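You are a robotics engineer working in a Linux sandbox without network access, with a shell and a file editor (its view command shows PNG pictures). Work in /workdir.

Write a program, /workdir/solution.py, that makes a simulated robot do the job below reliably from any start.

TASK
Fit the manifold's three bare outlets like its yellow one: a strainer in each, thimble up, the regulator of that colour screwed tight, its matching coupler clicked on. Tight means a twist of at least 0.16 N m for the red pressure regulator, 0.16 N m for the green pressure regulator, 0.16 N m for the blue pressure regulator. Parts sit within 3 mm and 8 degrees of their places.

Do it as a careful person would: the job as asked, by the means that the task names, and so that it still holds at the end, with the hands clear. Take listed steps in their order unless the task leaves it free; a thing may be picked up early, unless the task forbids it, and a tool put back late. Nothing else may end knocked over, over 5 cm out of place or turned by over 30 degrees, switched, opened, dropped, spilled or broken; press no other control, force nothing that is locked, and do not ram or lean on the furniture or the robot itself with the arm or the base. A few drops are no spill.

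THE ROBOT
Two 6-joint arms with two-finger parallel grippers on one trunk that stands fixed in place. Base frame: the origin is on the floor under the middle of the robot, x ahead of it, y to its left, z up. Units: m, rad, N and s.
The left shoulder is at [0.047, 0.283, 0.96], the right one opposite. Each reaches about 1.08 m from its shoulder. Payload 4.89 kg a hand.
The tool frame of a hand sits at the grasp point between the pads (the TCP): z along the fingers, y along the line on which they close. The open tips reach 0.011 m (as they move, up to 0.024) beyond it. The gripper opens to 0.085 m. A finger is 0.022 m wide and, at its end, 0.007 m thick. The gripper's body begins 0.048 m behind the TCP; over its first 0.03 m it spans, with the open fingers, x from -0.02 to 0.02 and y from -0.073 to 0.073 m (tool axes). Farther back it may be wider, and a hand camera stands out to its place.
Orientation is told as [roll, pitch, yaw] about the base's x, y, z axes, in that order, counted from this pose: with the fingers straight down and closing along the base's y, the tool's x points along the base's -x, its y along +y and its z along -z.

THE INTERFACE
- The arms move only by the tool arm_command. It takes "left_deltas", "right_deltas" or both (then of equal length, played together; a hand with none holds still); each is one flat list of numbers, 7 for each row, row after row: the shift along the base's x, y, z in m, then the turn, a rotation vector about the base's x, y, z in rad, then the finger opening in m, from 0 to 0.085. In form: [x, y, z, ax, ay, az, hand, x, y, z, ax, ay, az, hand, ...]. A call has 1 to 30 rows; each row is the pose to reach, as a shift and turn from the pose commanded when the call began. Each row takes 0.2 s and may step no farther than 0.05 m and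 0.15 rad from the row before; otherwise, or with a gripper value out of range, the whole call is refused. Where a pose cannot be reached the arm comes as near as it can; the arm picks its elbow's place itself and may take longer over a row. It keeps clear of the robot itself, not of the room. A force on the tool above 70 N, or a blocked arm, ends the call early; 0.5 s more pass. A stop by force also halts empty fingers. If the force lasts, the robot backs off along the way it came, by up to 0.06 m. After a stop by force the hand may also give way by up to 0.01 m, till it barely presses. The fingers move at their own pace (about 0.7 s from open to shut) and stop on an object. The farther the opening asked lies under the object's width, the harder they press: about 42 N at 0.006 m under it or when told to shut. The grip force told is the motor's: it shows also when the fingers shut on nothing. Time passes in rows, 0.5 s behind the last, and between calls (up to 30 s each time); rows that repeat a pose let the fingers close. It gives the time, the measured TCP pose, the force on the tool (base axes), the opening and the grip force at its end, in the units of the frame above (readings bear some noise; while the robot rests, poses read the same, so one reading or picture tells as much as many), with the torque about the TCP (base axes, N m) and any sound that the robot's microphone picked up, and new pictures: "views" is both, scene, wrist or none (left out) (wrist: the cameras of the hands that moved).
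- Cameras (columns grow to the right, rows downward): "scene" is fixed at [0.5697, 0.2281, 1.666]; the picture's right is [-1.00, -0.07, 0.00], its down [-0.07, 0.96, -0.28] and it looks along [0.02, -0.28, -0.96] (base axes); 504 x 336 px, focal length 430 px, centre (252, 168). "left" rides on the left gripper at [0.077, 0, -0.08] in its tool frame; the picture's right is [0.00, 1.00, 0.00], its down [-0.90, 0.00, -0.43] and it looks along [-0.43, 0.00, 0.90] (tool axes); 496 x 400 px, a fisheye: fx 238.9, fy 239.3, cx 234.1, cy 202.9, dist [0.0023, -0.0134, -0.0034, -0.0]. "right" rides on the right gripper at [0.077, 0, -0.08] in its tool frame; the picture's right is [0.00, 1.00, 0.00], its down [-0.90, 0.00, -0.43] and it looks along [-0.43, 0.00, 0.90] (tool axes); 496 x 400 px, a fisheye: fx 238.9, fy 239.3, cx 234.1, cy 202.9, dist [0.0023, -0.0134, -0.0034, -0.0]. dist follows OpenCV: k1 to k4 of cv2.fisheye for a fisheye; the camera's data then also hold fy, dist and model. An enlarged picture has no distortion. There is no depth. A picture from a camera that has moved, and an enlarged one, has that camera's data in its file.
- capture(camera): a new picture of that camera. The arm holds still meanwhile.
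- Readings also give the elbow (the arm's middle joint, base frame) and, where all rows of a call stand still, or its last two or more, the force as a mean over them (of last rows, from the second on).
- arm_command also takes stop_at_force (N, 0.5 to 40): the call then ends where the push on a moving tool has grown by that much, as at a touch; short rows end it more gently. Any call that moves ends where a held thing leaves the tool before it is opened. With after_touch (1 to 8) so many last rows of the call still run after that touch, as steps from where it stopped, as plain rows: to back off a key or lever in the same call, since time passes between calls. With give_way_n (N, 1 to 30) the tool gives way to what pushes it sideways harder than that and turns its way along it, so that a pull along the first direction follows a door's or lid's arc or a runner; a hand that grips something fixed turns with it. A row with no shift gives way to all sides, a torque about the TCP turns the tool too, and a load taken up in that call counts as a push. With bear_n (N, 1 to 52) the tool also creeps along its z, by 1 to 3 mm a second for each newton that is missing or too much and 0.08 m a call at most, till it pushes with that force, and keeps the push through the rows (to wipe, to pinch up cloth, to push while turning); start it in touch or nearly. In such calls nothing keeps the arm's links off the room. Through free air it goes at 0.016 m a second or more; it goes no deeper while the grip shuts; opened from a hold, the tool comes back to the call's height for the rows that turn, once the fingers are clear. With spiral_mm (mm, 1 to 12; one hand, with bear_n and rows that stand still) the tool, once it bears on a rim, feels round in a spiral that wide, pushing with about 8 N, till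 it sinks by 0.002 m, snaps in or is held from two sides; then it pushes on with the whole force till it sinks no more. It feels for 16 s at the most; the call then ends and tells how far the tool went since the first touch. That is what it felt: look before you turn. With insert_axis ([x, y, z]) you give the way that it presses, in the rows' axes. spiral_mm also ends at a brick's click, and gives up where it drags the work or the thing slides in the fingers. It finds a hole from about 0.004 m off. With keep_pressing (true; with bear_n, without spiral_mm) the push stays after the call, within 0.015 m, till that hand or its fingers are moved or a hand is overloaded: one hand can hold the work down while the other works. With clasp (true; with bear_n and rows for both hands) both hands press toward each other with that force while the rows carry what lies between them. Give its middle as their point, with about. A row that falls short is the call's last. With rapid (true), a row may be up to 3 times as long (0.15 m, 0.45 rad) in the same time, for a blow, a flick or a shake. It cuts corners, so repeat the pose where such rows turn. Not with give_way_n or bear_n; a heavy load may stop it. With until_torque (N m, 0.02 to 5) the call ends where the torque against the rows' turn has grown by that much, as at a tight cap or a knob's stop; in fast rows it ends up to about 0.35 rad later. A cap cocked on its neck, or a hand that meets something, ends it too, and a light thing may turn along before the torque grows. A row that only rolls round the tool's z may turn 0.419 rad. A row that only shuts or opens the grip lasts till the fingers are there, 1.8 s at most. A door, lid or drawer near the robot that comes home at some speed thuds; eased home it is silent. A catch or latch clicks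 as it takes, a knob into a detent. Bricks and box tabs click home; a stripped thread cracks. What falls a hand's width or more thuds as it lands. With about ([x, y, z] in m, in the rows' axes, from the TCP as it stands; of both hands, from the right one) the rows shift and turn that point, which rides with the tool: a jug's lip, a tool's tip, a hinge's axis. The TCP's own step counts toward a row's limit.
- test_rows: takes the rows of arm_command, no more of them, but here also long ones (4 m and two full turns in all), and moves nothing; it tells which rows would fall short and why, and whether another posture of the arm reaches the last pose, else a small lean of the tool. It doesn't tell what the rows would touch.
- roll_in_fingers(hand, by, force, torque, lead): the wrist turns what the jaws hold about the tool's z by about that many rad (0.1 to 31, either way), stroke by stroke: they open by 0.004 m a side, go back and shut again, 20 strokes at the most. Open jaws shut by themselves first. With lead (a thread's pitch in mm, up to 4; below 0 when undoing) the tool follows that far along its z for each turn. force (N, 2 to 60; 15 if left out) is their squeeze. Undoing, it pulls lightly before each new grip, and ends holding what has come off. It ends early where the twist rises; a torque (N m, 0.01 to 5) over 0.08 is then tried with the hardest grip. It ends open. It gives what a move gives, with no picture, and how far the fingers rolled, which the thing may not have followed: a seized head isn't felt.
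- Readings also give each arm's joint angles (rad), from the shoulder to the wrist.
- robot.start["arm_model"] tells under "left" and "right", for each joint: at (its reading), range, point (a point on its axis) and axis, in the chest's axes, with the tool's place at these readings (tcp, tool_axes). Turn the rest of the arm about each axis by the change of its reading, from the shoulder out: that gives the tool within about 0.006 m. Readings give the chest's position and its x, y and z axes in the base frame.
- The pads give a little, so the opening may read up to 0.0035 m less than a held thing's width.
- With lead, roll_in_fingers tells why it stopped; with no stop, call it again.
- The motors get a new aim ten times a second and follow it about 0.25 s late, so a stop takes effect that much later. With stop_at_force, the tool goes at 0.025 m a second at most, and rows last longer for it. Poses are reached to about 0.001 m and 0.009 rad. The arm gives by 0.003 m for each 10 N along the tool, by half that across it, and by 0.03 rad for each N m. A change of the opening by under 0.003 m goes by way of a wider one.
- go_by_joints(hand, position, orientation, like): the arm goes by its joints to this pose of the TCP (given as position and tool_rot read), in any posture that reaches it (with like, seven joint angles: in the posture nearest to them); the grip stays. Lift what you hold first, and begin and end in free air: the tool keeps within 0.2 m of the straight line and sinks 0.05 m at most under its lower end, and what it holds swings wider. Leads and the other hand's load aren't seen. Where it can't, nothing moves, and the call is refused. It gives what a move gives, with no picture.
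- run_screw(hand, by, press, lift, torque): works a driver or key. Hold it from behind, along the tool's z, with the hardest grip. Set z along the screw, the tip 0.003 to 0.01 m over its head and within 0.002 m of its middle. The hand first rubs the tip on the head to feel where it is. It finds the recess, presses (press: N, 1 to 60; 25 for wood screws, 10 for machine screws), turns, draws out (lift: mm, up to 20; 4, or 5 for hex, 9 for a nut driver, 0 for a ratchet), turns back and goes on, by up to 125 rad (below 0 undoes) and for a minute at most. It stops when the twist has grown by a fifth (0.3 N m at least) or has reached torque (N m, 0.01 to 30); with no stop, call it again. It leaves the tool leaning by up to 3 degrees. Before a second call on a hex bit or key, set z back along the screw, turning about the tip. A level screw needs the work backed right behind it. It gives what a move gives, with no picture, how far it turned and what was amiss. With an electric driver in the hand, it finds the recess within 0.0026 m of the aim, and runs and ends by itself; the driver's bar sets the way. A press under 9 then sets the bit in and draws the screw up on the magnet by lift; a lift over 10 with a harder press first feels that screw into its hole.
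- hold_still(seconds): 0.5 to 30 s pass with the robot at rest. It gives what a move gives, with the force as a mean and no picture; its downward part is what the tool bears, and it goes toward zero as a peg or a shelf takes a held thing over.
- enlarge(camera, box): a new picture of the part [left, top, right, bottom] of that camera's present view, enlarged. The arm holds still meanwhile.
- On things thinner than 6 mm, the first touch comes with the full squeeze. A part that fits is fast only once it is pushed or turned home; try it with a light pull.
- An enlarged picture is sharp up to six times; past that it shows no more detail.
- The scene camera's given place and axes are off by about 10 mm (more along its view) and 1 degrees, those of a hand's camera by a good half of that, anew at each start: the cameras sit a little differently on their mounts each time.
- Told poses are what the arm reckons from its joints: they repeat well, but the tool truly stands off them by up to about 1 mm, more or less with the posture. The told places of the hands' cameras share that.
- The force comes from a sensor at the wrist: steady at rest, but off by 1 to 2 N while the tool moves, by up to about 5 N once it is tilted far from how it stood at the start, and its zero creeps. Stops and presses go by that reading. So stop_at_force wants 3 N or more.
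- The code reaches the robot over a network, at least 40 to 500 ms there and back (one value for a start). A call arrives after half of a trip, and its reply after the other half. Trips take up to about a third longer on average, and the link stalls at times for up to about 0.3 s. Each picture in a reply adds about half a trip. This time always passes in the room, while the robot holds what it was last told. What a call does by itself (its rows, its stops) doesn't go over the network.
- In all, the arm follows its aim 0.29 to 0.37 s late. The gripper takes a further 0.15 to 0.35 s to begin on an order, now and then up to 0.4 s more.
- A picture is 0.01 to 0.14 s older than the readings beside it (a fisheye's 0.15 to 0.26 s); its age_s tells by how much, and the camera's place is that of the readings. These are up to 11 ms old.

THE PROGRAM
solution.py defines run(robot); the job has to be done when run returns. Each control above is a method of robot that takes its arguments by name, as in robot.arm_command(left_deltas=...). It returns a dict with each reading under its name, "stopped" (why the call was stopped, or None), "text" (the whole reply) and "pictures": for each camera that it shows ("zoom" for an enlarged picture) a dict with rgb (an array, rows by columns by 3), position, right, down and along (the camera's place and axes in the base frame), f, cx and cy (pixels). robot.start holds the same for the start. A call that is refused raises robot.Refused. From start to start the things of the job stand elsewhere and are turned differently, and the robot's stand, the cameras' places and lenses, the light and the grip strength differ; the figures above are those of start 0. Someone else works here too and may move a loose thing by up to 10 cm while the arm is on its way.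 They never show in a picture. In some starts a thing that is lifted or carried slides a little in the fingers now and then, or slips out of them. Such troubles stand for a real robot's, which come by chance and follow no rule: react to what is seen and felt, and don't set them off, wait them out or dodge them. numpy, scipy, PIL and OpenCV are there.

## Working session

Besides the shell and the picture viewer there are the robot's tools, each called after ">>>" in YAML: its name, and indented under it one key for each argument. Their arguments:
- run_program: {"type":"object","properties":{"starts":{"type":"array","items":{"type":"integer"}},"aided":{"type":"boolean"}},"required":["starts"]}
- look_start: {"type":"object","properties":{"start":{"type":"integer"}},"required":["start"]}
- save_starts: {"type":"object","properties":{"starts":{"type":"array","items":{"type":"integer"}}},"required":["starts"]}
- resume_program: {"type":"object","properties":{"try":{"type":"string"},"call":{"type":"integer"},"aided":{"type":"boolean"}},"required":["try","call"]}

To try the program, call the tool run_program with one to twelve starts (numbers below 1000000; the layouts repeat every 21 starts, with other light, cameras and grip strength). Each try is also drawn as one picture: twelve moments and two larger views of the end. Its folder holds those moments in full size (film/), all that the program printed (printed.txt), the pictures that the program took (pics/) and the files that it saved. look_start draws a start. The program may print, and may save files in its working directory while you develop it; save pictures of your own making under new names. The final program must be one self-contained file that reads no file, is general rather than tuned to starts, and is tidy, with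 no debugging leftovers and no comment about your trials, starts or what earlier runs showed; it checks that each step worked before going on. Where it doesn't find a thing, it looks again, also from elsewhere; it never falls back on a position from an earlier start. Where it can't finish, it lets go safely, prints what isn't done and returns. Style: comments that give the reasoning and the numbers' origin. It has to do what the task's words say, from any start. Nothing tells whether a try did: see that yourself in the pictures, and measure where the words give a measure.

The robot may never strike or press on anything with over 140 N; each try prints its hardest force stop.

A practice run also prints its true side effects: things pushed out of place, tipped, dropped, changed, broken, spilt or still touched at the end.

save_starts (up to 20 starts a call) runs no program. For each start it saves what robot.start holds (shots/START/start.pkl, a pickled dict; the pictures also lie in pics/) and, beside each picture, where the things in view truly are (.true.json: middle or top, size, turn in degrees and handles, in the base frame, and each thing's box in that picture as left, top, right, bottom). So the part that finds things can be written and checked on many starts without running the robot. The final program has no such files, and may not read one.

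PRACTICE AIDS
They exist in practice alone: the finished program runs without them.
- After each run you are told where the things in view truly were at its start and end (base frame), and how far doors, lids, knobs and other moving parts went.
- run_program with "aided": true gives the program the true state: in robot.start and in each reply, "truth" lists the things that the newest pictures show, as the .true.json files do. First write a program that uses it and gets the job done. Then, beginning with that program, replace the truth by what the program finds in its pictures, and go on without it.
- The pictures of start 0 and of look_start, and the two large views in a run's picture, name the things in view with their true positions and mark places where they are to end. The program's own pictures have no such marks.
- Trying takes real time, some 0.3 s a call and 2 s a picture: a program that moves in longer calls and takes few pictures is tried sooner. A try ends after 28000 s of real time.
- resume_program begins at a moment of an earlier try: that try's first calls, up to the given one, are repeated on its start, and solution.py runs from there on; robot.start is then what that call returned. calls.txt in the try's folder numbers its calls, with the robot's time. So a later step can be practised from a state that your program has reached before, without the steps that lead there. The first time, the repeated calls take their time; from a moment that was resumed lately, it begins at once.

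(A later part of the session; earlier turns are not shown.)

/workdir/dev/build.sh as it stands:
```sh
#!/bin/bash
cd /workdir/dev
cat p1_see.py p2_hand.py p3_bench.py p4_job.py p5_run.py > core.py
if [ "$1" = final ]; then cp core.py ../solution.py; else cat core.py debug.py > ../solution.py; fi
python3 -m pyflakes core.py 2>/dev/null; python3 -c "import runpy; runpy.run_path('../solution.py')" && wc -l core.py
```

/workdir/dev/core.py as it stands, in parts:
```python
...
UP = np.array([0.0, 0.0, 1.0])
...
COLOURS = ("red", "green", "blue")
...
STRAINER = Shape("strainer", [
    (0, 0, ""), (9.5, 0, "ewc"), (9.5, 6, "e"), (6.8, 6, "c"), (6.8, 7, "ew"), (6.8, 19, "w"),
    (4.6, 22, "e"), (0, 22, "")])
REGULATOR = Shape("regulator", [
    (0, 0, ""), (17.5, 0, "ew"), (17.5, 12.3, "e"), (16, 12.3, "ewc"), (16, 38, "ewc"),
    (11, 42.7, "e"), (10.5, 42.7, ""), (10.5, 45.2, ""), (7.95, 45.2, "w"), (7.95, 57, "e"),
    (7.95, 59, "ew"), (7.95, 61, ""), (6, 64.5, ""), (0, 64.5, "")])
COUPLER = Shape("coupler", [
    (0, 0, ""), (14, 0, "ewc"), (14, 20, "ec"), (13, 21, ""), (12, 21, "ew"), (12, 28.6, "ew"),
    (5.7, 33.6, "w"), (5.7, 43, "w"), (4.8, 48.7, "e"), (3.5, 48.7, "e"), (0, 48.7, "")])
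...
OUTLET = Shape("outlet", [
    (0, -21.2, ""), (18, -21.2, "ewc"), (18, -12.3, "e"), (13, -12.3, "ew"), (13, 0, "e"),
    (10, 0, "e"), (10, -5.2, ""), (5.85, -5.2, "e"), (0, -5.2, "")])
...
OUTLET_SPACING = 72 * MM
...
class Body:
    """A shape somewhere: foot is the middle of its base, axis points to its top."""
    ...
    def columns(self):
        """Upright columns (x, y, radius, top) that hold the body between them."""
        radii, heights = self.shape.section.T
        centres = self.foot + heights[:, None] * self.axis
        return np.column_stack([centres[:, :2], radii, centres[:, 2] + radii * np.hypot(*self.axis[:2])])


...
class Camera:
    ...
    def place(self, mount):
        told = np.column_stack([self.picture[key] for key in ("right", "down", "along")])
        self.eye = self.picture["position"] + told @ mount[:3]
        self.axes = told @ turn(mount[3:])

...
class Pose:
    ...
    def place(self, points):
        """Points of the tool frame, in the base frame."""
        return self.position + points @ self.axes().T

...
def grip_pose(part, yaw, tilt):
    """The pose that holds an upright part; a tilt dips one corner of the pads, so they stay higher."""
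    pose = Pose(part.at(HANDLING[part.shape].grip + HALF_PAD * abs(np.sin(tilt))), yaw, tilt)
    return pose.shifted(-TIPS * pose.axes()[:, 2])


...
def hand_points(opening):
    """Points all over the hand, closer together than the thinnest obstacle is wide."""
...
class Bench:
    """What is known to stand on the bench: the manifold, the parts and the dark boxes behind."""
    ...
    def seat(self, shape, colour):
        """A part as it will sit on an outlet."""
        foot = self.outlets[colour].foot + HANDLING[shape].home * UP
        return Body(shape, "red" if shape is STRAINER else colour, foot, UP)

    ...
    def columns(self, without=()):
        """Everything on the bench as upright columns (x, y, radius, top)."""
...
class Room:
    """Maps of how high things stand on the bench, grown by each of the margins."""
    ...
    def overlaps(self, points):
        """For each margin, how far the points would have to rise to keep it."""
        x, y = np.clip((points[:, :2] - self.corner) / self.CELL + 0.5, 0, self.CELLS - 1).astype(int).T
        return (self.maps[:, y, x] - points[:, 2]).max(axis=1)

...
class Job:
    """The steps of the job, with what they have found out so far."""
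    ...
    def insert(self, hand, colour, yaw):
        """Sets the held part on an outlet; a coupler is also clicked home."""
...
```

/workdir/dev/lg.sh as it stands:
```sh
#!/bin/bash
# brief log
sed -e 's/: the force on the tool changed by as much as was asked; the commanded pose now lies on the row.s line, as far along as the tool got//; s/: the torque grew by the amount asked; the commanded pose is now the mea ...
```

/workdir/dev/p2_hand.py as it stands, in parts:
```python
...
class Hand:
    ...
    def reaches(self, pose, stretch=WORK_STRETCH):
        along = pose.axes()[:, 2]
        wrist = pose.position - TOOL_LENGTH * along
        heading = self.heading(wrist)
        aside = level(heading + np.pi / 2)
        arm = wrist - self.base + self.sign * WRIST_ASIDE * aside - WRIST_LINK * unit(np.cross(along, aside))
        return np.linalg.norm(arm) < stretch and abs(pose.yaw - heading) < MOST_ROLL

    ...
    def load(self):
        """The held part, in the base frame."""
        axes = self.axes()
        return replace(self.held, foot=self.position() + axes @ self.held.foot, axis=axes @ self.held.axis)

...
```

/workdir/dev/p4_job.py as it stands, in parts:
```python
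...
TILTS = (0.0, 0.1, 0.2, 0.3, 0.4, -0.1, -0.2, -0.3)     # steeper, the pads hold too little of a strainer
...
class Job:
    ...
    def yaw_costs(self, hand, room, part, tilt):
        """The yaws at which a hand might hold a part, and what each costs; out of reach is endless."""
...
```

```bash
cd /workdir; dev/lg.sh 021_start3 | grep -v "^\s*$" | head -70 | cut -c1-260; python3 - <<'E'
import pickle,numpy as np
L=pickle.load(open('dev/lay.pkl','rb'))
for l in (3,7):
    print(l,L[l]['outlets'],L[l]['heading'])
    for t in L[l]['things']: print('  ',{k:v for k,v in t.items() if k!='box'})
E
```

```text
[   0.0 #0] manifold 0.50 [('yellow', array([0.748, 0.068, 0.787])), ('blue', array([ 0.7423, -0.1479,  0.787 ]))]
[   6.2 #3] manifold 0.71 [('yellow', array([0.716, 0.044, 0.787])), ('blue', array([ 0.716, -0.172,  0.787]))]
[  23.0 #16]    cal pic 6 red c0.92 s0.77 d[ 0.1  0.  -0.5] | green c0.89 s0.79 d[ 0.  -0.1 -0.3] | blue c0.93 s0.84 d[ 0.  -0.2 -0.1]
[  23.0 #16]    cal pic 8 red c0.92 s0.66 d[ 0.1 -0.   0.1] | green c0.91 s0.69 d[0.1 0.1 0.4] | blue c0.91 s0.80 d[0.1 0.2 0.3]
[  23.0 #16]    cal pic 10 red c0.92 s0.81 d[-0.5 -1.5  0.6] | green c0.92 s0.72 d[-0.2 -0.1 -0.1] | blue c0.92 s0.78 d[-0.2  0.1  0.1]
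[  23.0 #16]    cal pic 12 red c0.93 s0.82 d[ 0.1  0.  -0.1] | green c0.92 s0.81 d[-0.2  0.1  0.4] | blue c0.93 s0.89 d[ 0.  -0.   0.3]
[  23.0 #16]    cal pic 14 red c0.95 s0.87 d[0.1 0.4 0.2] | green c0.91 s0.82 d[-0.1  0.6  0.7] | blue c0.91 s0.78 d[0.  0.2 0.2]
[  23.0 #16]    cal pic 16 red c0.94 s0.79 d[-0.1  0.1  0.5] | green c0.90 s0.80 d[ 0.  -0.1 -0.6] | blue c0.92 s0.83 d[-0.  -0.2 -0.3]
[  23.0 #16] calibrated right mount [-2.2  1.4 -1.1 -3.8 -0.4  5. ] bias [0. 0. 0.] middle [ 0.7259 -0.0618  0.7878] gains [1.0712 1.     0.9927]
[  27.0 #20]    exam pic 20 red regulator [ 605.6 -146.8  720.8] ax s0.69 c0.97 d[-0.2 -0.2 -0. ] | red coupler [ 604.9 -145.7  720.8] ax s0.10 c0.55 d[-1.1  0.2  0. ] | red strainer [ 609.8 -152.   720.8] ax s0.18 c0.49 d[-1.7 -4.   0. ]
[  27.0 #21]    exam pic 21 green regulator [586.8 -30.1 720.8] ax s0.74 c0.91 d[ 0.1 -0.7 -0. ] | green coupler [583.  -19.2 720.8] ax s0.19 c0.76 d[-0.2 -1.4 -0. ]
[  27.0 #22]    exam pic 22 green regulator [ 587.3 -230.6  720.8] ax s0.16 c0.54 d[ 0.5  2.2 -0. ] | green coupler [ 585.2 -233.6  720.8] ax s0.72 c0.88 d[0.6 1.2 0. ]
[  27.0 #23]    exam pic 23 blue regulator [681.8 -66.8 720.8] ax s0.14 c0.41 d[-0.1  0.7 -0. ] | blue coupler [679.7 -66.2 720.8] ax s0.55 c0.68 d[-2.  -2.3  0. ]
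[  27.0 #24]    exam pic 24 red regulator [ 658.4 -220.4  720.8] ax s0.09 c0.38 d[-0.3 -0.2 -0. ] | red coupler [ 657.7 -221.2  720.8] ax s0.15 c0.50 d[-0.5  0.2  0. ] | red strainer [ 656.3 -216.3  720.8] ax s0.76 c0.94 d[-0.7  0.6  0. ]
[  27.0 #25]    exam pic 25 red regulator [ 702.9 -187.7  720.8] ax s0.14 c0.47 d[ 0.  -0.8  0. ] | red coupler [ 703.2 -189.6  720.8] ax s0.24 c0.59 d[-0.9  0.5 -0. ] | red strainer [ 698.4 -189.2  720.8] ax s0.80 c0.94 d[-1.1  0.6 -0. ]
[  27.0 #25] look right rr(606,-147); gr(587,-30); gc(585,-234); bc(680,-66); rs(656,-216); rs(698,-189)
[  27.0 #27]    exam pic 27 blue regulator [764.4 -92.4 720.8] ax s0.70 c0.83 d[-1.  -0.4 -0. ] | blue coupler [776.8 -87.2 720.8] ax s0.21 c0.79 d[-1.6 -0.7 -0. ]
[  27.0 #27] look right rr(606,-147); gr(587,-30); gc(585,-234); bc(680,-66); rs(656,-216); rs(698,-189); br(764,-92)
[  31.5 #30] look right rr(606,-147); gr(587,-30); gc(585,-234); bc(680,-66); rs(656,-216); rs(698,-189); br(764,-92)
[  31.5 #31] look right rr(606,-147); gr(587,-30); gc(585,-234); bc(680,-66); rs(656,-216); rs(698,-189); br(764,-92)
[  54.1 #45]    cal pic 35 red c0.92 s0.81 d[0.3 0.  0.1] | green c0.89 s0.78 d[ 0.3  0.  -0.3] | blue c0.93 s0.87 d[ 0.4 -0.1 -0. ]
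[  54.1 #45]    cal pic 37 red c0.91 s0.71 d[-0.1 -0.8  0.8] | green c0.90 s0.74 d[-0.  -0.2  0.1] | blue c0.92 s0.85 d[-0.  -0.1 -0.2]
[  54.1 #45]    cal pic 39 red c0.92 s0.78 d[-0.1 -0.2  0.3] | green c0.92 s0.80 d[-0.2 -0.4  0.5] | blue c0.92 s0.84 d[-0.2 -0.2  0.2]
[  54.1 #45]    cal pic 41 red c0.93 s0.81 d[ 0.2  0.1 -0.1] | green c0.93 s0.82 d[-0.   0.1  0. ] | blue c0.93 s0.89 d[ 0.1  0.2 -0.2]
[  54.1 #45]    cal pic 43 red c0.94 s0.81 d[-0.2 -0.2 -0.1] | green c0.90 s0.81 d[-0.2 -0.   0.1] | blue c0.90 s0.79 d[-0.1 -0.4 -0.2]
[  54.1 #45]    cal pic 45 red c0.95 s0.88 d[-0.   0.1  0.2] | green c0.90 s0.79 d[ 0.1 -0.1 -0.6] | blue c0.91 s0.76 d[-0.   0.2  0.2]
[  54.1 #45] calibrated left mount [ 3.8  0.6 -0.3 -1.   1.5 -8.6] bias [-1.3  1.9 -0.6] middle [ 0.7259 -0.0618  0.7878] gains [1.0827 1.     0.9758]
[  58.0 #49]    exam pic 49 red regulator [752.7 236.1 720.8] ax s0.10 c0.61 d[-7.8 -0.7  0. ] | red coupler [763.3 238.3 720.8] ax s0.84 c0.96 d[-1.2 -0.3  0. ] | red strainer [758.7 238.8 720.8] ax s0.17 c0.67 d[-1.2 -0.4 -0. ]
[  58.0 #50]    exam pic 50 red regulator [636.2 112.3 720.8] ax s0.08 c0.37 d[-2.2 -1.3  0. ] | red coupler [638.6 110.6 720.8] ax s0.15 c0.54 d[-0.7 -0.4  0. ] | red strainer [637.9 115.9 720.8] ax s0.85 c0.93 d[-0.1  0.6 -0. ]
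[  58.0 #50] look left rr(606,-147); gr(587,-30); gc(585,-234); bc(680,-66); rs(656,-216); rs(698,-189); br(764,-92); rc(763,238); rs(638,116)
[  58.0 #52]    exam pic 52 red regulator [809.2 322.5 720.8] ax s0.09 c0.48 d[2.9 1.9 0. ] | red coupler [809.1 329.9 720.8] ax s0.11 c0.57 d[-6.2  5.3  0. ] | red strainer [817.3 316.3 720.8] ax s0.25 c0.66 d[ 0.7 -1.7  0. ]
[  58.0 #53]    exam pic 53 red regulator [912.5 235.  720.8] ax s0.05 c0.37 d[-9.3 -2.  -0. ] | red coupler [936.  240.3 720.8] ax s0.09 c0.45 d[-1.5  2.7 -0. ] | red strainer [932.8 238.7 720.8] ax s0.11 c0.58 d[-2.  -0.9 -0. ]
[  58.0 #53] look left rr(606,-147); gr(587,-30); gc(585,-234); bc(680,-66); rs(656,-216); rs(698,-189); br(764,-92); rc(763,238); rs(638,116)
[  61.8 #56] look left rr(606,-147); gr(587,-30); gc(585,-234); bc(680,-66); rs(656,-216); rs(698,-189); br(764,-92); rc(763,238); rs(638,116)
[  61.8 #57] look left rr(606,-147); gr(587,-30); gc(585,-234); bc(680,-66); rs(656,-216); rs(698,-189); br(764,-92); rc(763,238); rs(638,116)
[  61.8 #57] === FIT red strainer [ 656.3 -216.3  720.8] ax s0.76 -> blue left cost 0.0 tilt 0.00 yaws -0.01 -0.05
[  61.8 #57] == pick ['left', 'red strainer [ 656.3 -216.3  720.8] ax s0.76', -0.01, 0.0]
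[  66.5 #60]    exam pic 60 green regulator [ 582.3 -232.4  720.8] ax s0.00 c0.18 d[0. 0. 0.] | green coupler [ 585.5 -232.6  720.8] ax s0.15 c0.48 d[ 0.1 -0.9 -0. ]
[  66.5 #60] look left rr(606,-147); gr(587,-30); gc(585,-234); bc(680,-66); rs(656,-216); rs(698,-189); br(764,-92); rc(763,238); rs(638,116)
[  66.5 #61]    close pic 61 red strainer [ 656.2 -215.8  720.8] ax s0.86 c0.93 d[-0.1  0.5  0. ]
[  70.8 #63]     {'saf': 6} -> None [0.655, -0.2141, 0.7538] F [-0.02, -0.47, -0.47] T [0.09, -0.03, 0.01] w 0.0252
[  72.8 #64]    held [ 0.1189  0.     33.5011] [-0.002  0.    -1.   ] w 0.0133 40.6
[  72.8 #64] == insert ['left', 'blue', -0.05]
[  75.3 #65] == check_load ['left']
[  75.3 #66]    check_load pic 66 red strainer [ 725.5 -169.7  819.8] ax[-0.03  0.    1.  ] s0.55 c0.86 d[-0.4 -0.   1.9]
[  75.3 #66]    held [ 0.4938  0.     31.6162] [ 0.026   0.     -0.9997] w 0.0133
[  75.3 #67]    close pic 67 blue outlet [ 725.6 -169.7  787.7] ax s0.87 c0.96 d[-0.1  0.  -0. ]
[  77.0 #68]    settled [ 0.0432 -0.1503  0.0913  1.9974 -0.0901  3.2155]
[  78.6 #69]     {'saf': 6} -> stopped in row 5 [0.7253, -0.1677, 0.8158] F [0.3, -0.7, 1.1] T [0.05, -0.01, 0.0] w 0.0133
[  79.8 #70]     {'saf': 6} -> stopped in row 3 [0.7254, -0.1677, 0.8158] F [0.1, 0.1, 1.2] T [-0.03, -0.02, 0.01] w 0.0133
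[  79.8 #70]    let go at red strainer [ 725.4 -169.6  784.8] ax s0.55 F [0.1 0.1 1.2]
[  81.6 #71] == review ['strainer', 'blue']
[  83.7 #73]    close pic 73 red strainer [ 725.5 -170.   782.7] ax[ 0.03 -0.    1.  ] s0.66 c0.83 d[-0.2 -0.2  0. ]
[  83.7 #73] === FIT red strainer [637.9 115.9 720.8] ax s0.85 -> red left cost 0.3 tilt 0.00 yaws -0.02 -0.55
[  83.7 #73] == pick ['left', 'red strainer [637.9 115.9 720.8] ax s0.85', -0.01, 0.0]
[  87.6 #75] look left rr(606,-147); gr(587,-30); gc(585,-234); bc(680,-66); rs(698,-189); br(764,-92); rc(763,238); rs(638,116)
[  87.6 #76]    close pic 76 red strainer [638.4 115.7 720.8] ax s0.85 c0.92 d[ 0.6 -0.1 -0. ]
[  91.7 #78]     {'saf': 6} -> None [0.6375, 0.1168, 0.7529] F [0.13, -0.58, -0.58] T [0.06, 0.02, 0.0] w 0.0248
[  93.6 #79]    held [ 0.1604  0.     32.8013] [ 0.006  0.    -1.   ] w 0.0133 40.6
[  93.6 #79] == insert ['left', 'red', -0.55]
[  97.6 #80] == check_load ['left']
[  97.6 #81]    check_load pic 81 red strainer [726.7 -25.3 818.8] ax[-0.   -0.02  1.  ] s0.76 c0.88 d[0.5 0.3 0.4]
[  97.6 #81]    held [-0.1089  0.     32.4412] [-0.0022  0.     -1.    ] w 0.0133
[  97.6 #82]    close pic 82 red outlet [725.9 -25.7 787.7] ax s0.90 c0.97 d[-0.1  0.  -0.1]
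[  99.4 #83]    settled [-0.1389  0.0225  1.0395  4.0345  0.8413 -3.8723]
[ 100.8 #84]     {'saf': 6} -> stopped in row 4 [0.7245, -0.0237, 0.8186] F [-0.1, -0.3, -0.5] T [0.08, 0.07, 0.0] w 0.0133
[ 102.0 #85]     {'saf': 6} -> stopped in row 3 [0.7247, -0.0239, 0.815] F [-0.4, 0.4, 0.0] T [-0.01, -0.05, 0.0] w 0.0133
[ 102.0 #85]    let go at red strainer [726.2 -25.7 783.1] ax s0.76 F [-0.4  0.4  0. ]
[ 103.8 #86] == review ['strainer', 'red']
[ 105.9 #88]    close pic 88 red strainer [726.  -25.9 782.7] ax[ 0.02 -0.01  1.  ] s0.68 c0.85 d[ 0.  -0.1  0. ]
3 [array([0.708, 0.04 , 0.787]), array([ 0.708, -0.032,  0.787]), array([ 0.708, -0.104,  0.787]), array([ 0.708, -0.176,  0.787])] 4.71238898038469
   {'name': 'thimble strainer', 'centre': [0.698, -0.187, 0.731], 'size': [0.019, 0.019, 0.022], 'yaw': -93.0, 'tilt': 0, 'foot_top_z': [0.72, 0.742]}
   {'name': 'thimble strainer', 'centre': [0.638, 0.118, 0.731], 'size': [0.019, 0.019, 0.022], 'yaw': 112.0, 'tilt': 0, 'foot_top_z': [0.72, 0.742]}
   {'name': 'thimble strainer', 'centre': [0.656, -0.214, 0.731], 'size': [0.019, 0.019, 0.022], 'yaw': -130.0, 'tilt': 0, 'foot_top_z': [0.72, 0.742]}
   {'name': 'red pressure regulator', 'centre': [0.605, -0.145, 0.752], 'size': [0.035, 0.035, 0.064], 'yaw': -133.0, 'tilt': 0, 'foot_top_z': [0.72, 0.785]}
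   {'name': 'red hose coupler', 'centre': [0.763, 0.241, 0.744], 'size': [0.028, 0.028, 0.049], 'yaw': 130.0, 'tilt': 0, 'foot_top_z': [0.72, 0.769]}
   {'name': 'green pressure regulator', 'centre': [0.586, -0.028, 0.752], 'size': [0.035, 0.035, 0.064], 'yaw': -71.0, 'tilt': 0, 'foot_top_z': [0.72, 0.785]}
   {'name': 'green hose coupler', 'centre': [0.585, -0.232, 0.744], 'size': [0.028, 0.028, 0.049], 'yaw': -35.0, 'tilt': 0, 'foot_top_z': [0.72, 0.769]}
   {'name': 'blue pressure regulator', 'centre': [0.764, -0.09, 0.752], 'size': [0.035, 0.035, 0.064], 'yaw': -12.0, 'tilt': 0, 'foot_top_z': [0.72, 0.785]}
   {'name': 'blue hose coupler', 'centre': [0.679, -0.064, 0.744], 'size': [0.028, 0.028, 0.049], 'yaw': -50.0, 'tilt': 0, 'foot_top_z': [0.72, 0.769]}
   {'name': 'sealed battery No. 1', 'centre': [0.88, 0.05, 0.77], 'size': [0.151, 0.065, 0.1], 'yaw': -86.0, 'tilt': 0, 'foot_top_z': [0.72, 0.82]}
7 [array([0.82 , 0.096, 0.787]), array([0.82188474, 0.02402467, 0.787     ]), array([ 0.82376948, -0.04795065,  0.787     ]), array([ 0.82565422, -0.11992598,  0.787     ])] 4.738568919164605
   {'name': 'thimble strainer', 'centre': [0.662, -0.159, 0.731], 'size': [0.019, 0.019, 0.022], 'yaw': -32.0, 'tilt': 0, 'foot_top_z': [0.72, 0.742]}
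   {'name': 'thimble strainer', 'centre': [0.732, -0.275, 0.731], 'size': [0.019, 0.019, 0.022], 'yaw': 99.0, 'tilt': 0, 'foot_top_z': [0.72, 0.742]}
   {'name': 'thimble strainer', 'centre': [0.761, -0.043, 0.731], 'size': [0.019, 0.019, 0.022], 'yaw': 38.0, 'tilt': 0, 'foot_top_z': [0.72, 0.742]}
   {'name': 'red pressure regulator', 'centre': [0.79, -0.153, 0.752], 'size': [0.035, 0.035, 0.064], 'yaw': -15.0, 'tilt': 0, 'foot_top_z': [0.72, 0.785]}
   {'name': 'red hose coupler', 'centre': [0.731, 0.006, 0.744], 'size': [0.028, 0.028, 0.049], 'yaw': 26.0, 'tilt': 0, 'foot_top_z': [0.72, 0.769]}
   {'name': 'green pressure regulator', 'centre': [0.659, 0.241, 0.752], 'size': [0.035, 0.035, 0.064], 'yaw': 140.0, 'tilt': 0, 'foot_top_z': [0.72, 0.785]}
   {'name': 'green hose coupler', 'centre': [0.757, 0.122, 0.744], 'size': [0.028, 0.028, 0.049], 'yaw': 130.0, 'tilt': 0, 'foot_top_z': [0.72, 0.769]}
   {'name': 'blue pressure regulator', 'centre': [0.866, -0.013, 0.752], 'size': [0.035, 0.035, 0.064], 'yaw': -27.0, 'tilt': 0, 'foot_top_z': [0.72, 0.785]}
   {'name': 'blue hose coupler', 'centre': [0.712, -0.098, 0.744], 'size': [0.028, 0.028, 0.049], 'yaw': -80.0, 'tilt': 0, 'foot_top_z': [0.72, 0.769]}
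```

```bash
cd /workdir; cat dev/mont.py; ls runs/021_start3/pics | head -40 | tr '\n' ' '; ls runs/021_start7/pics | head -60 | tr '\n' ' '; dev/lg.sh 021_start7 | grep "exam pic\|=== \|^The\|^Not" | cut -c1-150 | head -40
```

```text
import sys,cv2,numpy as np
def mont(ims,cols,size=496,out='/workdir/pics/m.png',labels=None):
    T=[]
    for k,i in enumerate(ims):
        if isinstance(i,str):
            lab=i.split('/')[-1]; i=cv2.imread(i)
        else: lab=labels[k] if labels else ''
        s=size/max(i.shape[:2]); i=cv2.resize(i,None,fx=s,fy=s,interpolation=cv2.INTER_AREA if s<1 else cv2.INTER_CUBIC)
        t=np.zeros((size,size,3),np.uint8); t[:i.shape[0],:i.shape[1]]=i[:size,:size]
        cv2.putText(t,lab,(3,14),0,0.45,(0,255,255),1); T.append(t)
    while len(T)%cols: T.append(np.zeros_like(T[0]))
    cv2.imwrite(out,np.vstack([np.hstack(T[i:i+cols]) for i in range(0,len(T),cols)]))
if __name__=='__main__':
    mont(sys.argv[3:],int(sys.argv[1]),int(sys.argv[2]))
000_left.json 000_left.png 000_right.json 000_right.png 000_scene.json 000_scene.png 004_right.json 004_right.png 006_right.json 006_right.png 007_zoom.json 007_zoom.png 010_zoom.json 010_zoom.png 012_zoom.json 012_zoom.png 015_zoom.json 015_zoom.png 017_zoom.json 017_zoom.png 020_zoom.json 020_zoom.png 022_right.json 022_right.png 023_zoom.json 023_zoom.png 024_zoom.json 024_zoom.png 025_zoom.json 025_zoom.png 026_zoom.json 026_zoom.png 027_zoom.json 027_zoom.png 029_zoom.json 029_zoom.png 030_zoom.json 030_zoom.png 031_zoom.json 031_zoom.png 000_left.json 000_left.png 000_right.json 000_right.png 000_scene.json 000_scene.png 004_right.json 004_right.png 006_right.json 006_right.png 007_zoom.json 007_zoom.png 010_zoom.json 010_zoom.png 012_zoom.json 012_zoom.png 015_zoom.json 015_zoom.png 017_zoom.json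 017_zoom.png 020_zoom.json 020_zoom.png 022_right.json 022_right.png 023_zoom.json 023_zoom.png 024_zoom.json 024_zoom.png 025_zoom.json 025_zoom.png 026_zoom.json 026_zoom.png 027_zoom.json 027_zoom.png 029_zoom.json 029_zoom.png 030_zoom.json 030_zoom.png 031_zoom.json 031_zoom.png 032_zoom.json 032_zoom.png 034_right.json 034_right.png 035_zoom.json 035_zoom.png 036_zoom.json 036_zoom.png 040_left.json 040_left.png 041_zoom.json 041_zoom.png 044_zoom.json 044_zoom.png 046_zoom.json 046_zoom.png 049_zoom.json 049_zoom.png 051_zoom.json 051_zoom.png [  25.9 #20]    exam pic 20 red regulator [ 789.  -153.6  720.2] ax s0.77 c0.94 d[-0.4 -0.2  0. ] | red coupler [ 795.6 -157.6  720.2] ax s0.19 c0.70 
[  25.9 #21]    exam pic 21 red regulator [729.6  -0.6 720.2] ax s0.20 c0.61 d[ 0.4 -1.1  0. ] | red coupler [730.1   5.5 720.2] ax s0.79 c0.95 d[-0.4
[  25.9 #22]    exam pic 22 red regulator [ 659.  -162.7  720.2] ax s0.08 c0.36 d[-1.9  0.3  0. ] | red coupler [ 658.5 -163.5  720.2] ax s0.13 c0.53 
[  25.9 #23]    exam pic 23 red regulator [761.4 -38.7 720.2] ax s0.12 c0.38 d[-0.5  0.8 -0. ] | red coupler [764.1 -40.7 720.2] ax s0.20 c0.54 d[-0.9
[  25.9 #24]    exam pic 24 red regulator [ 724.8 -270.9  720.2] ax s0.10 c0.36 d[-7.2 -6.1  0. ] | red coupler [ 731.9 -280.4  720.2] ax s0.15 c0.55 
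[  25.9 #25]    exam pic 25 blue regulator [711.5 -99.4 720.2] ax s0.13 c0.47 d[-1.1  0.1 -0. ] | blue coupler [711.4 -98.3 720.2] ax s0.85 c0.92 d[-0
[  25.9 #27]    exam pic 27 blue regulator [864.9 -14.6 720.2] ax s0.74 c0.86 d[-0.8 -0.2 -0. ] | blue coupler [877.7  -6.9 720.2] ax s0.21 c0.81 d[-1
[  57.7 #49]    exam pic 49 green regulator [657.7 239.3 720.2] ax s0.70 c0.92 d[0.9 0.3 0. ] | green coupler [651.7 236.1 720.2] ax s0.16 c0.68 d[-1.
[  57.7 #50]    exam pic 50 green regulator [754.5 128.5 720.2] ax s0.19 c0.60 d[-0.8  4.2  0. ] | green coupler [756.3 120.7 720.2] ax s0.78 c0.92 d[
[  57.7 #52]    exam pic 52 red regulator [918.7 338.9 720.2] ax s0.10 c0.46 d[-0.8  0.2  0. ] | red coupler [924.2 347.3 720.2] ax s0.11 c0.54 d[-3.7
[  57.7 #53]    exam pic 53 red regulator [1013.3  288.8  720.2] ax s0.05 c0.37 d[-8.3 -1.8  0. ] | red coupler [1033.8  293.5  720.2] ax s0.10 c0.46 
[  61.6 #57] === FIT red strainer [759.9 -43.3 720.2] ax s0.82 -> red left cost 0.4 tilt 0.00 yaws -0.03 -0.58
[  94.0 #74] === FIT red strainer [ 661.1 -159.7  720.2] ax s0.72 -> green left cost 0.5 tilt 0.10 yaws 0.04 -0.01
[ 114.3 #89] === FIT red strainer [ 731.2 -275.5  720.2] ax s0.77 -> blue right cost 0.5 tilt 0.00 yaws 0.02 0.08
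The strainer for the blue outlet: the fingers did not close on the part.
[ 132.4 #102]    exam pic 102 red regulator [ 818.1 -296.5  720.2] ax s0.06 c0.36 d[1.2 1.1 0. ] | red coupler [ 831.2 -298.6  720.2] ax s0.17 c0.56 d
[ 132.4 #102] === FIT red strainer [ 826.3 -297.6  720.2] ax s0.75 -> blue right cost 0.0 tilt 0.00 yaws -0.02 0.08
[ 155.2 #119] === FIT green regulator [657.7 239.3 720.2] ax s0.70 -> green right cost 0.0 tilt 0.00 yaws 0.03 0.04
[ 248.5 #172] === FIT red regulator [ 789.  -153.6  720.2] ax s0.77 -> red right cost 0.9 tilt 0.00 yaws 0.31 -0.79
The regulator for the blue outlet: there is no room to grip it.
The regulator for the blue outlet: there is no room to grip it.
The regulator for the blue outlet: there is no room to grip it.
[ 360.3 #233] === FIT red coupler [730.1   5.5 720.2] ax s0.79 -> red right cost 0.1 tilt 0.00 yaws 0.01 -0.01
[ 383.0 #250] === FIT green coupler [756.3 120.7 720.2] ax s0.78 -> green right cost 0.7 tilt 0.00 yaws 0.25 0.04
Not done on the blue outlet: regulator, tightening, coupler.
```

```bash
cd /workdir; R=runs/021_start3/pics; S=runs/021_start7/pics; python3 dev/mont.py 3 520 $R/022_right.png $R/023_zoom.png $R/030_zoom.png $S/022_right.png $S/031_zoom.png $S/032_zoom.png
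```

```text
(no output)
```

View /workdir/pics/m.png

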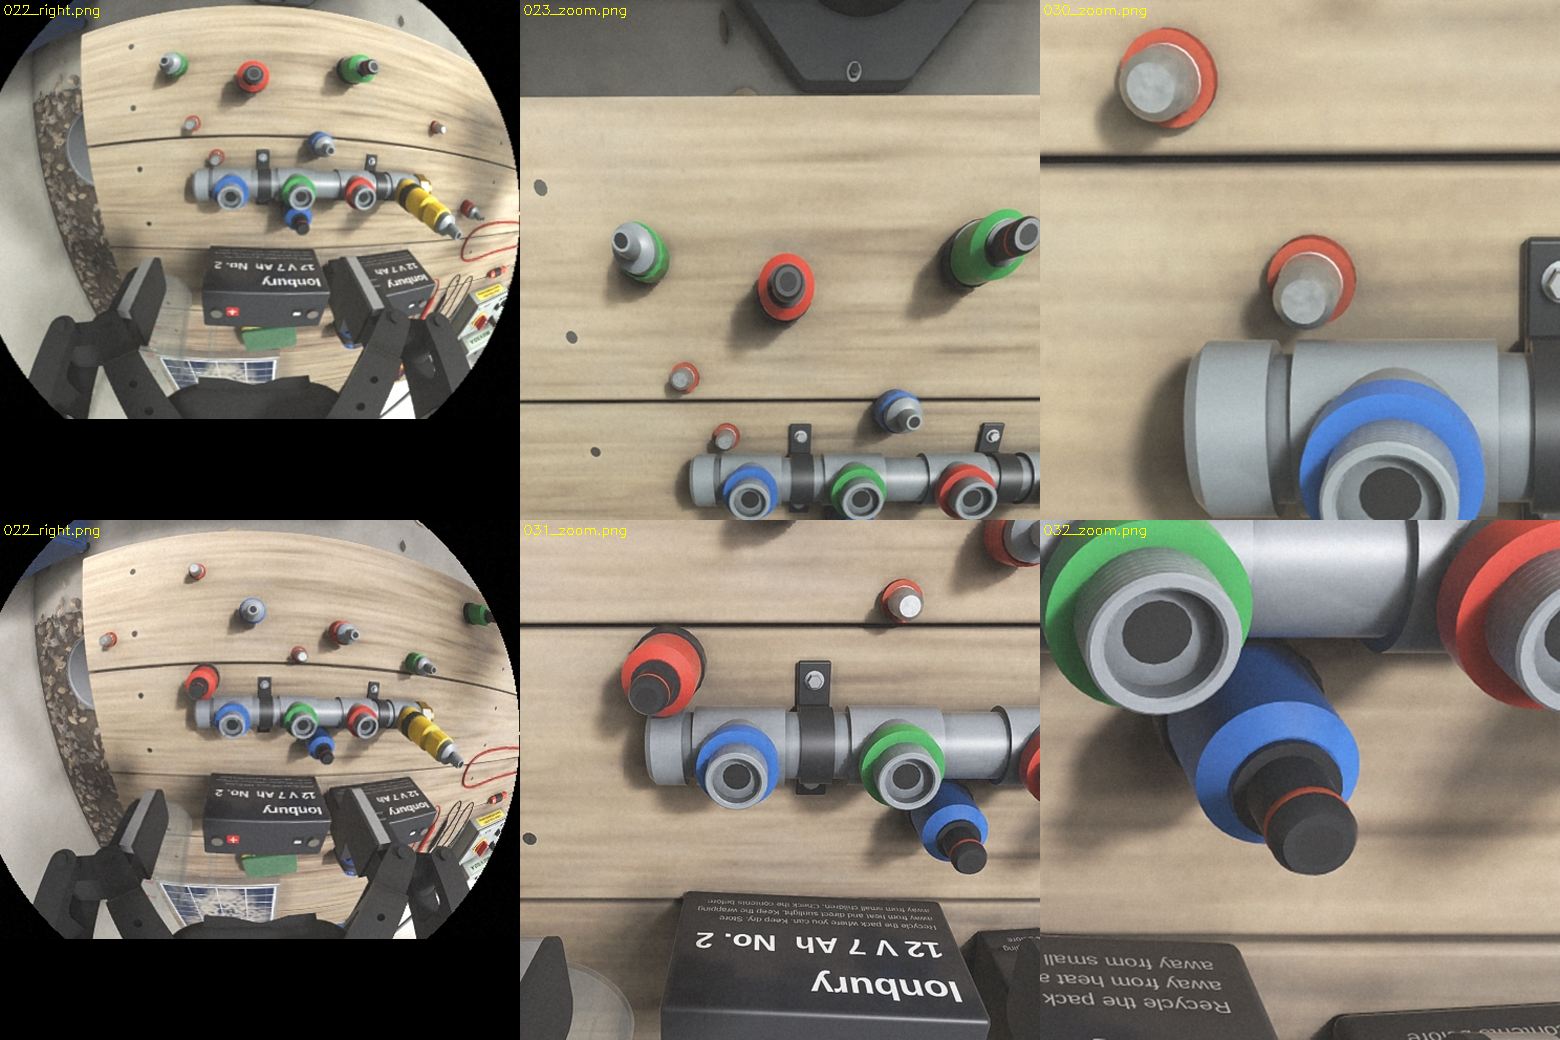

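```bash
cd /workdir/dev; ./build.sh; cat > off.py <<'E'
"""offline planner checks"""
import pickle, numpy as np, cv2
import core
from core import *
np.set_printoptions(suppress=True,linewidth=200,precision=3)
SH={s.name:s for s in (STRAINER,REGULATOR,COUPLER)}
class FakeRobot:
    start=pickle.load(open('/workdir/shots/0/start.pkl','rb'))
def job_from_state(run):
    st=pickle.load(open(f'/workdir/runs/{run}/state.pkl','rb'))
    j=Job(FakeRobot); j.calibrated=list(j.hands)
    j.bench=b=Bench([Body(OUTLET,c,st['middle']+(n-1.5)*OUTLET_SPACING*st['along'],UP) for n,c in enumerate(("yellow",)+COLOURS)])
    b.seen_dark,b.seen_through=st['dark'],st['through']
    b.loose=[Body(SH[s],c,f,a) for c,s,f,a in st['loose']]
    return j
def draw(j,name,pose=None,opening=None):
    b=j.bench; im=np.full((900,1400,3),255,np.uint8); S=1600
    def px(p): 
        d=np.array([p[0],p[1],0])-b.middle*[1,1,0]
        return (int(700+S*d@np.cross(b.behind,UP)),int(500-S*d@b.behind))
    cols=b.columns()
    for x,y,r,t in cols[np.argsort(cols[:,3])]:
        v=int(230-(t-b.height)*1400); cv2.circle(im,px((x,y)),int(r*S),(v,v,v),-1)
    if pose is not None:
        for p in pose.place(hand_points(opening)):
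            if p[2]<b.height+0.17: cv2.circle(im,px(p),1,(0,0,255),-1)
    cv2.imwrite(name,im)
E
python3 - <<'E'
import sys; sys.path.insert(0,'/workdir/dev')
from off import *
j=job_from_state('021_start7'); b=j.bench
for c in ('red','green'): b.fitted[c]=[b.seat(REGULATOR,c)]
p=b.loose[0]; print(b.loose, b.middle)
room=Room(b,[p])
for tilt in (0,0.2,-0.2):
  for yaw in (0,np.pi):
    pose=grip_pose(p,b.facing+yaw,tilt); print(tilt,yaw,room.overlaps(pose.place(hand_points(0.041)))*1000)
    pts=hand_points(0.041); P=pose.place(pts)
    bad=[i for i in range(len(P)) if room.overlaps(P[i:i+1])[0]>0]
    print(np.round(pts[bad][:6]*1000).tolist())
draw(j,'/workdir/pics/m.png',grip_pose(p,b.facing,0),0.041)
E
```

```text
1432 core.py
[Body(shape=<core.Shape object at 0x7f2b4edca710>, colour='blue', foot=array([ 0.711, -0.098,  0.72 ]), axis=array([0., 0., 1.]), score=0.0), Body(shape=<core.Shape object at 0x7f2b4edca5d0>, colour='blue', foot=array([ 0.865, -0.015,  0.72 ]), axis=array([0., 0., 1.]), score=0.0)] [ 0.824 -0.011  0.787]
0 0 [-5. -5. -5. -5. -5. -5.]
[]
0 3.141592653589793 [-5. -5. -5. -5. -5. -5.]
[]
0.2 0 [-5. -5. -5. -5. -5. -5.]
[]
0.2 3.141592653589793 [-5.    -5.    -5.    -5.    -5.    -0.146]
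[]
-0.2 0 [-5. -5. -5. -5. -5. -5.]
[]
-0.2 3.141592653589793 [-5. -5. -5. -5. -5. -5.]
[]
```

View /workdir/pics/m.png

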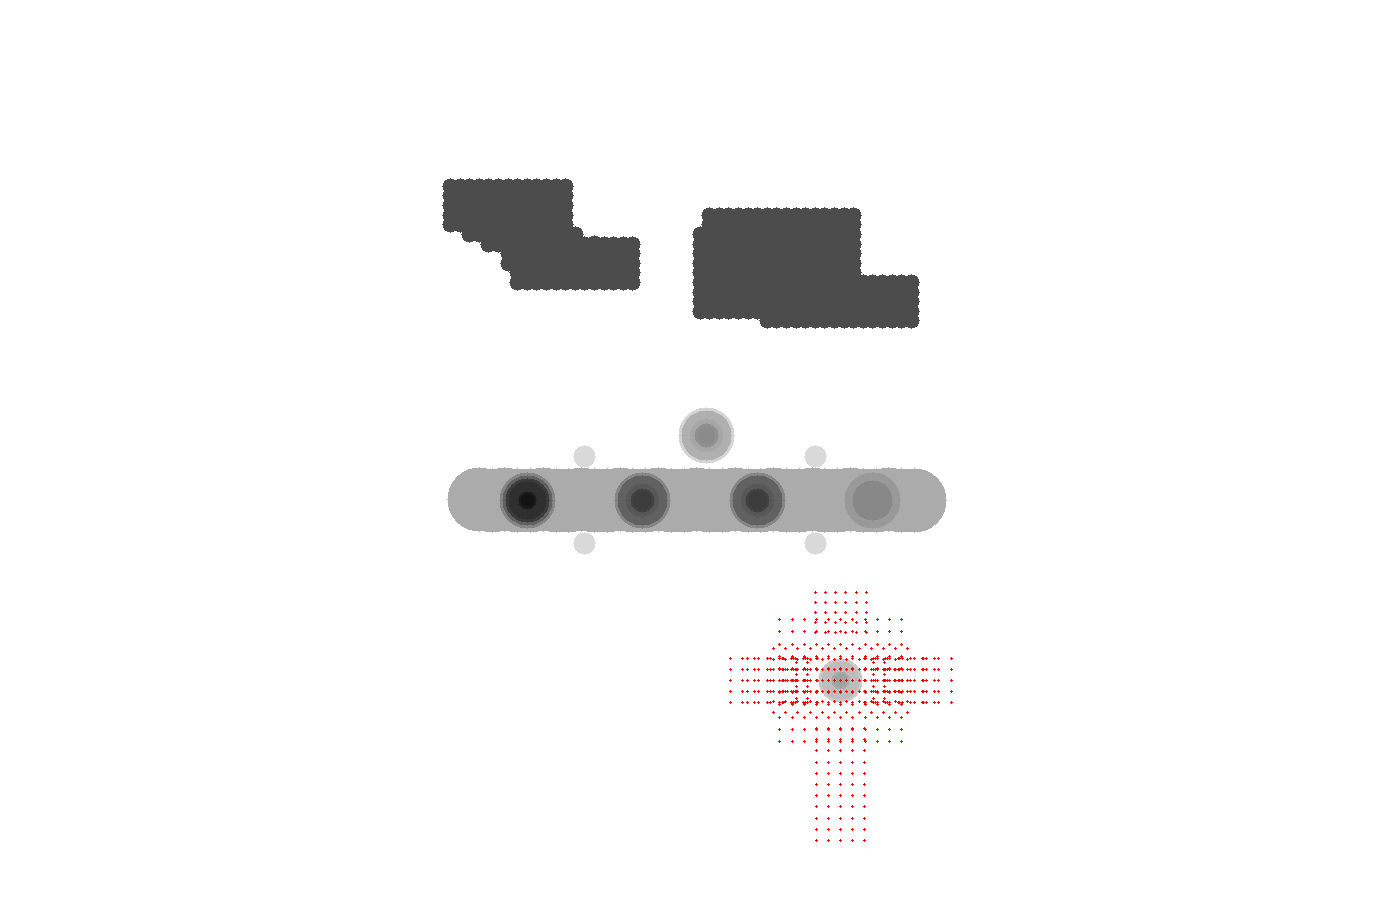

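```bash
cd /workdir/dev; python3 - <<'E'
import sys; sys.path.insert(0,'/workdir/dev')
from off import *
j=job_from_state('021_start7'); b=j.bench
for c in ('red','green'): b.fitted[c]=[b.seat(REGULATOR,c)]
p=b.loose[1]
room=Room(b,[p])
for tilt in (0,0.1,0.2,-0.2):
  for yaw in (0,np.pi):
    pose=grip_pose(p,b.facing+yaw,tilt); print(tilt,yaw,room.overlaps(pose.place(hand_points(0.041)))*1000,[h.reaches(pose) for h in j.hands],[h.reaches(pose,0.812) for h in j.hands])
    pts=hand_points(0.041); P=pose.place(pts)
    bad=[i for i in range(len(P)) if room.overlaps(P[i:i+1])[0]>0]
    print(np.round(pts[bad][:6]*1000).tolist())
for h in j.hands:
    for tilt in TILTS:
        y,c=j.yaw_costs(h,room,p,tilt); print(h.side,tilt,[(round(a,2),k) for a,k in zip(y,c) if k<99])
E
```

```text
0 0 [-18.  -18.    8.8  11.8  48.7 104. ] [np.False_, np.True_] [np.True_, np.True_]
[]
0 3.141592653589793 [-10.5  -9.   33.   36.   48.7 104. ] [np.False_, np.False_] [np.False_, np.False_]
[]
0.1 0 [  6.563  15.263  33.676  44.305  66.114 104.   ] [np.True_, np.True_] [np.True_, np.True_]
[[20.0, -42.0, -49.0], [20.0, -34.0, -57.0], [20.0, -34.0, -49.0], [20.0, -27.0, -49.0], [20.0, 34.0, -49.0], [20.0, 42.0, -57.0]]
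0.1 3.141592653589793 [ 38.905  40.405  42.405  45.405  49.405 101.804] [np.False_, np.False_] [np.False_, np.False_]
[[93.0, -15.0, -115.0], [93.0, -15.0, -108.0], [93.0, -15.0, -101.0], [93.0, -15.0, -94.0], [93.0, -15.0, -87.0], [93.0, -15.0, -80.0]]
0.2 0 [ 35.043  40.214  42.213  55.006  75.714 104.903] [np.True_, np.True_] [np.True_, np.True_]
[[14.0, 36.0, -40.0], [14.0, 36.0, -32.0], [14.0, 36.0, -25.0], [14.0, 36.0, -17.0], [14.0, 44.0, -40.0], [14.0, 44.0, -32.0]]
0.2 3.141592653589793 [49.255 50.755 52.755 55.755 59.755 99.629] [np.False_, np.False_] [np.False_, np.False_]
[[65.0, -8.0, -80.0], [65.0, 0.0, -80.0], [65.0, 8.0, -80.0], [65.0, 15.0, -80.0], [72.0, -8.0, -80.0], [72.0, 0.0, -80.0]]
-0.2 0 [-4.586 -3.086 -1.086  1.914 44.329 99.629] [np.False_, np.False_] [np.False_, np.False_]
[]
-0.2 3.141592653589793 [ 35.043  40.214  42.213  55.006  75.714 104.903] [np.False_, np.False_] [np.False_, np.False_]
[[-14.0, 28.0, -40.0], [-14.0, 28.0, -32.0], [-14.0, 28.0, -25.0], [-14.0, 28.0, -17.0], [-14.0, 36.0, -40.0], [-14.0, 36.0, -32.0]]
left 0.0 []
left 0.1 []
left 0.2 []
left 0.3 []
left 0.4 []
left -0.1 []
left -0.2 []
left -0.3 []
right 0.0 []
right 0.1 []
right 0.2 []
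right 0.3 []
right 0.4 []
right -0.1 []
right -0.2 []
right -0.3 []
```

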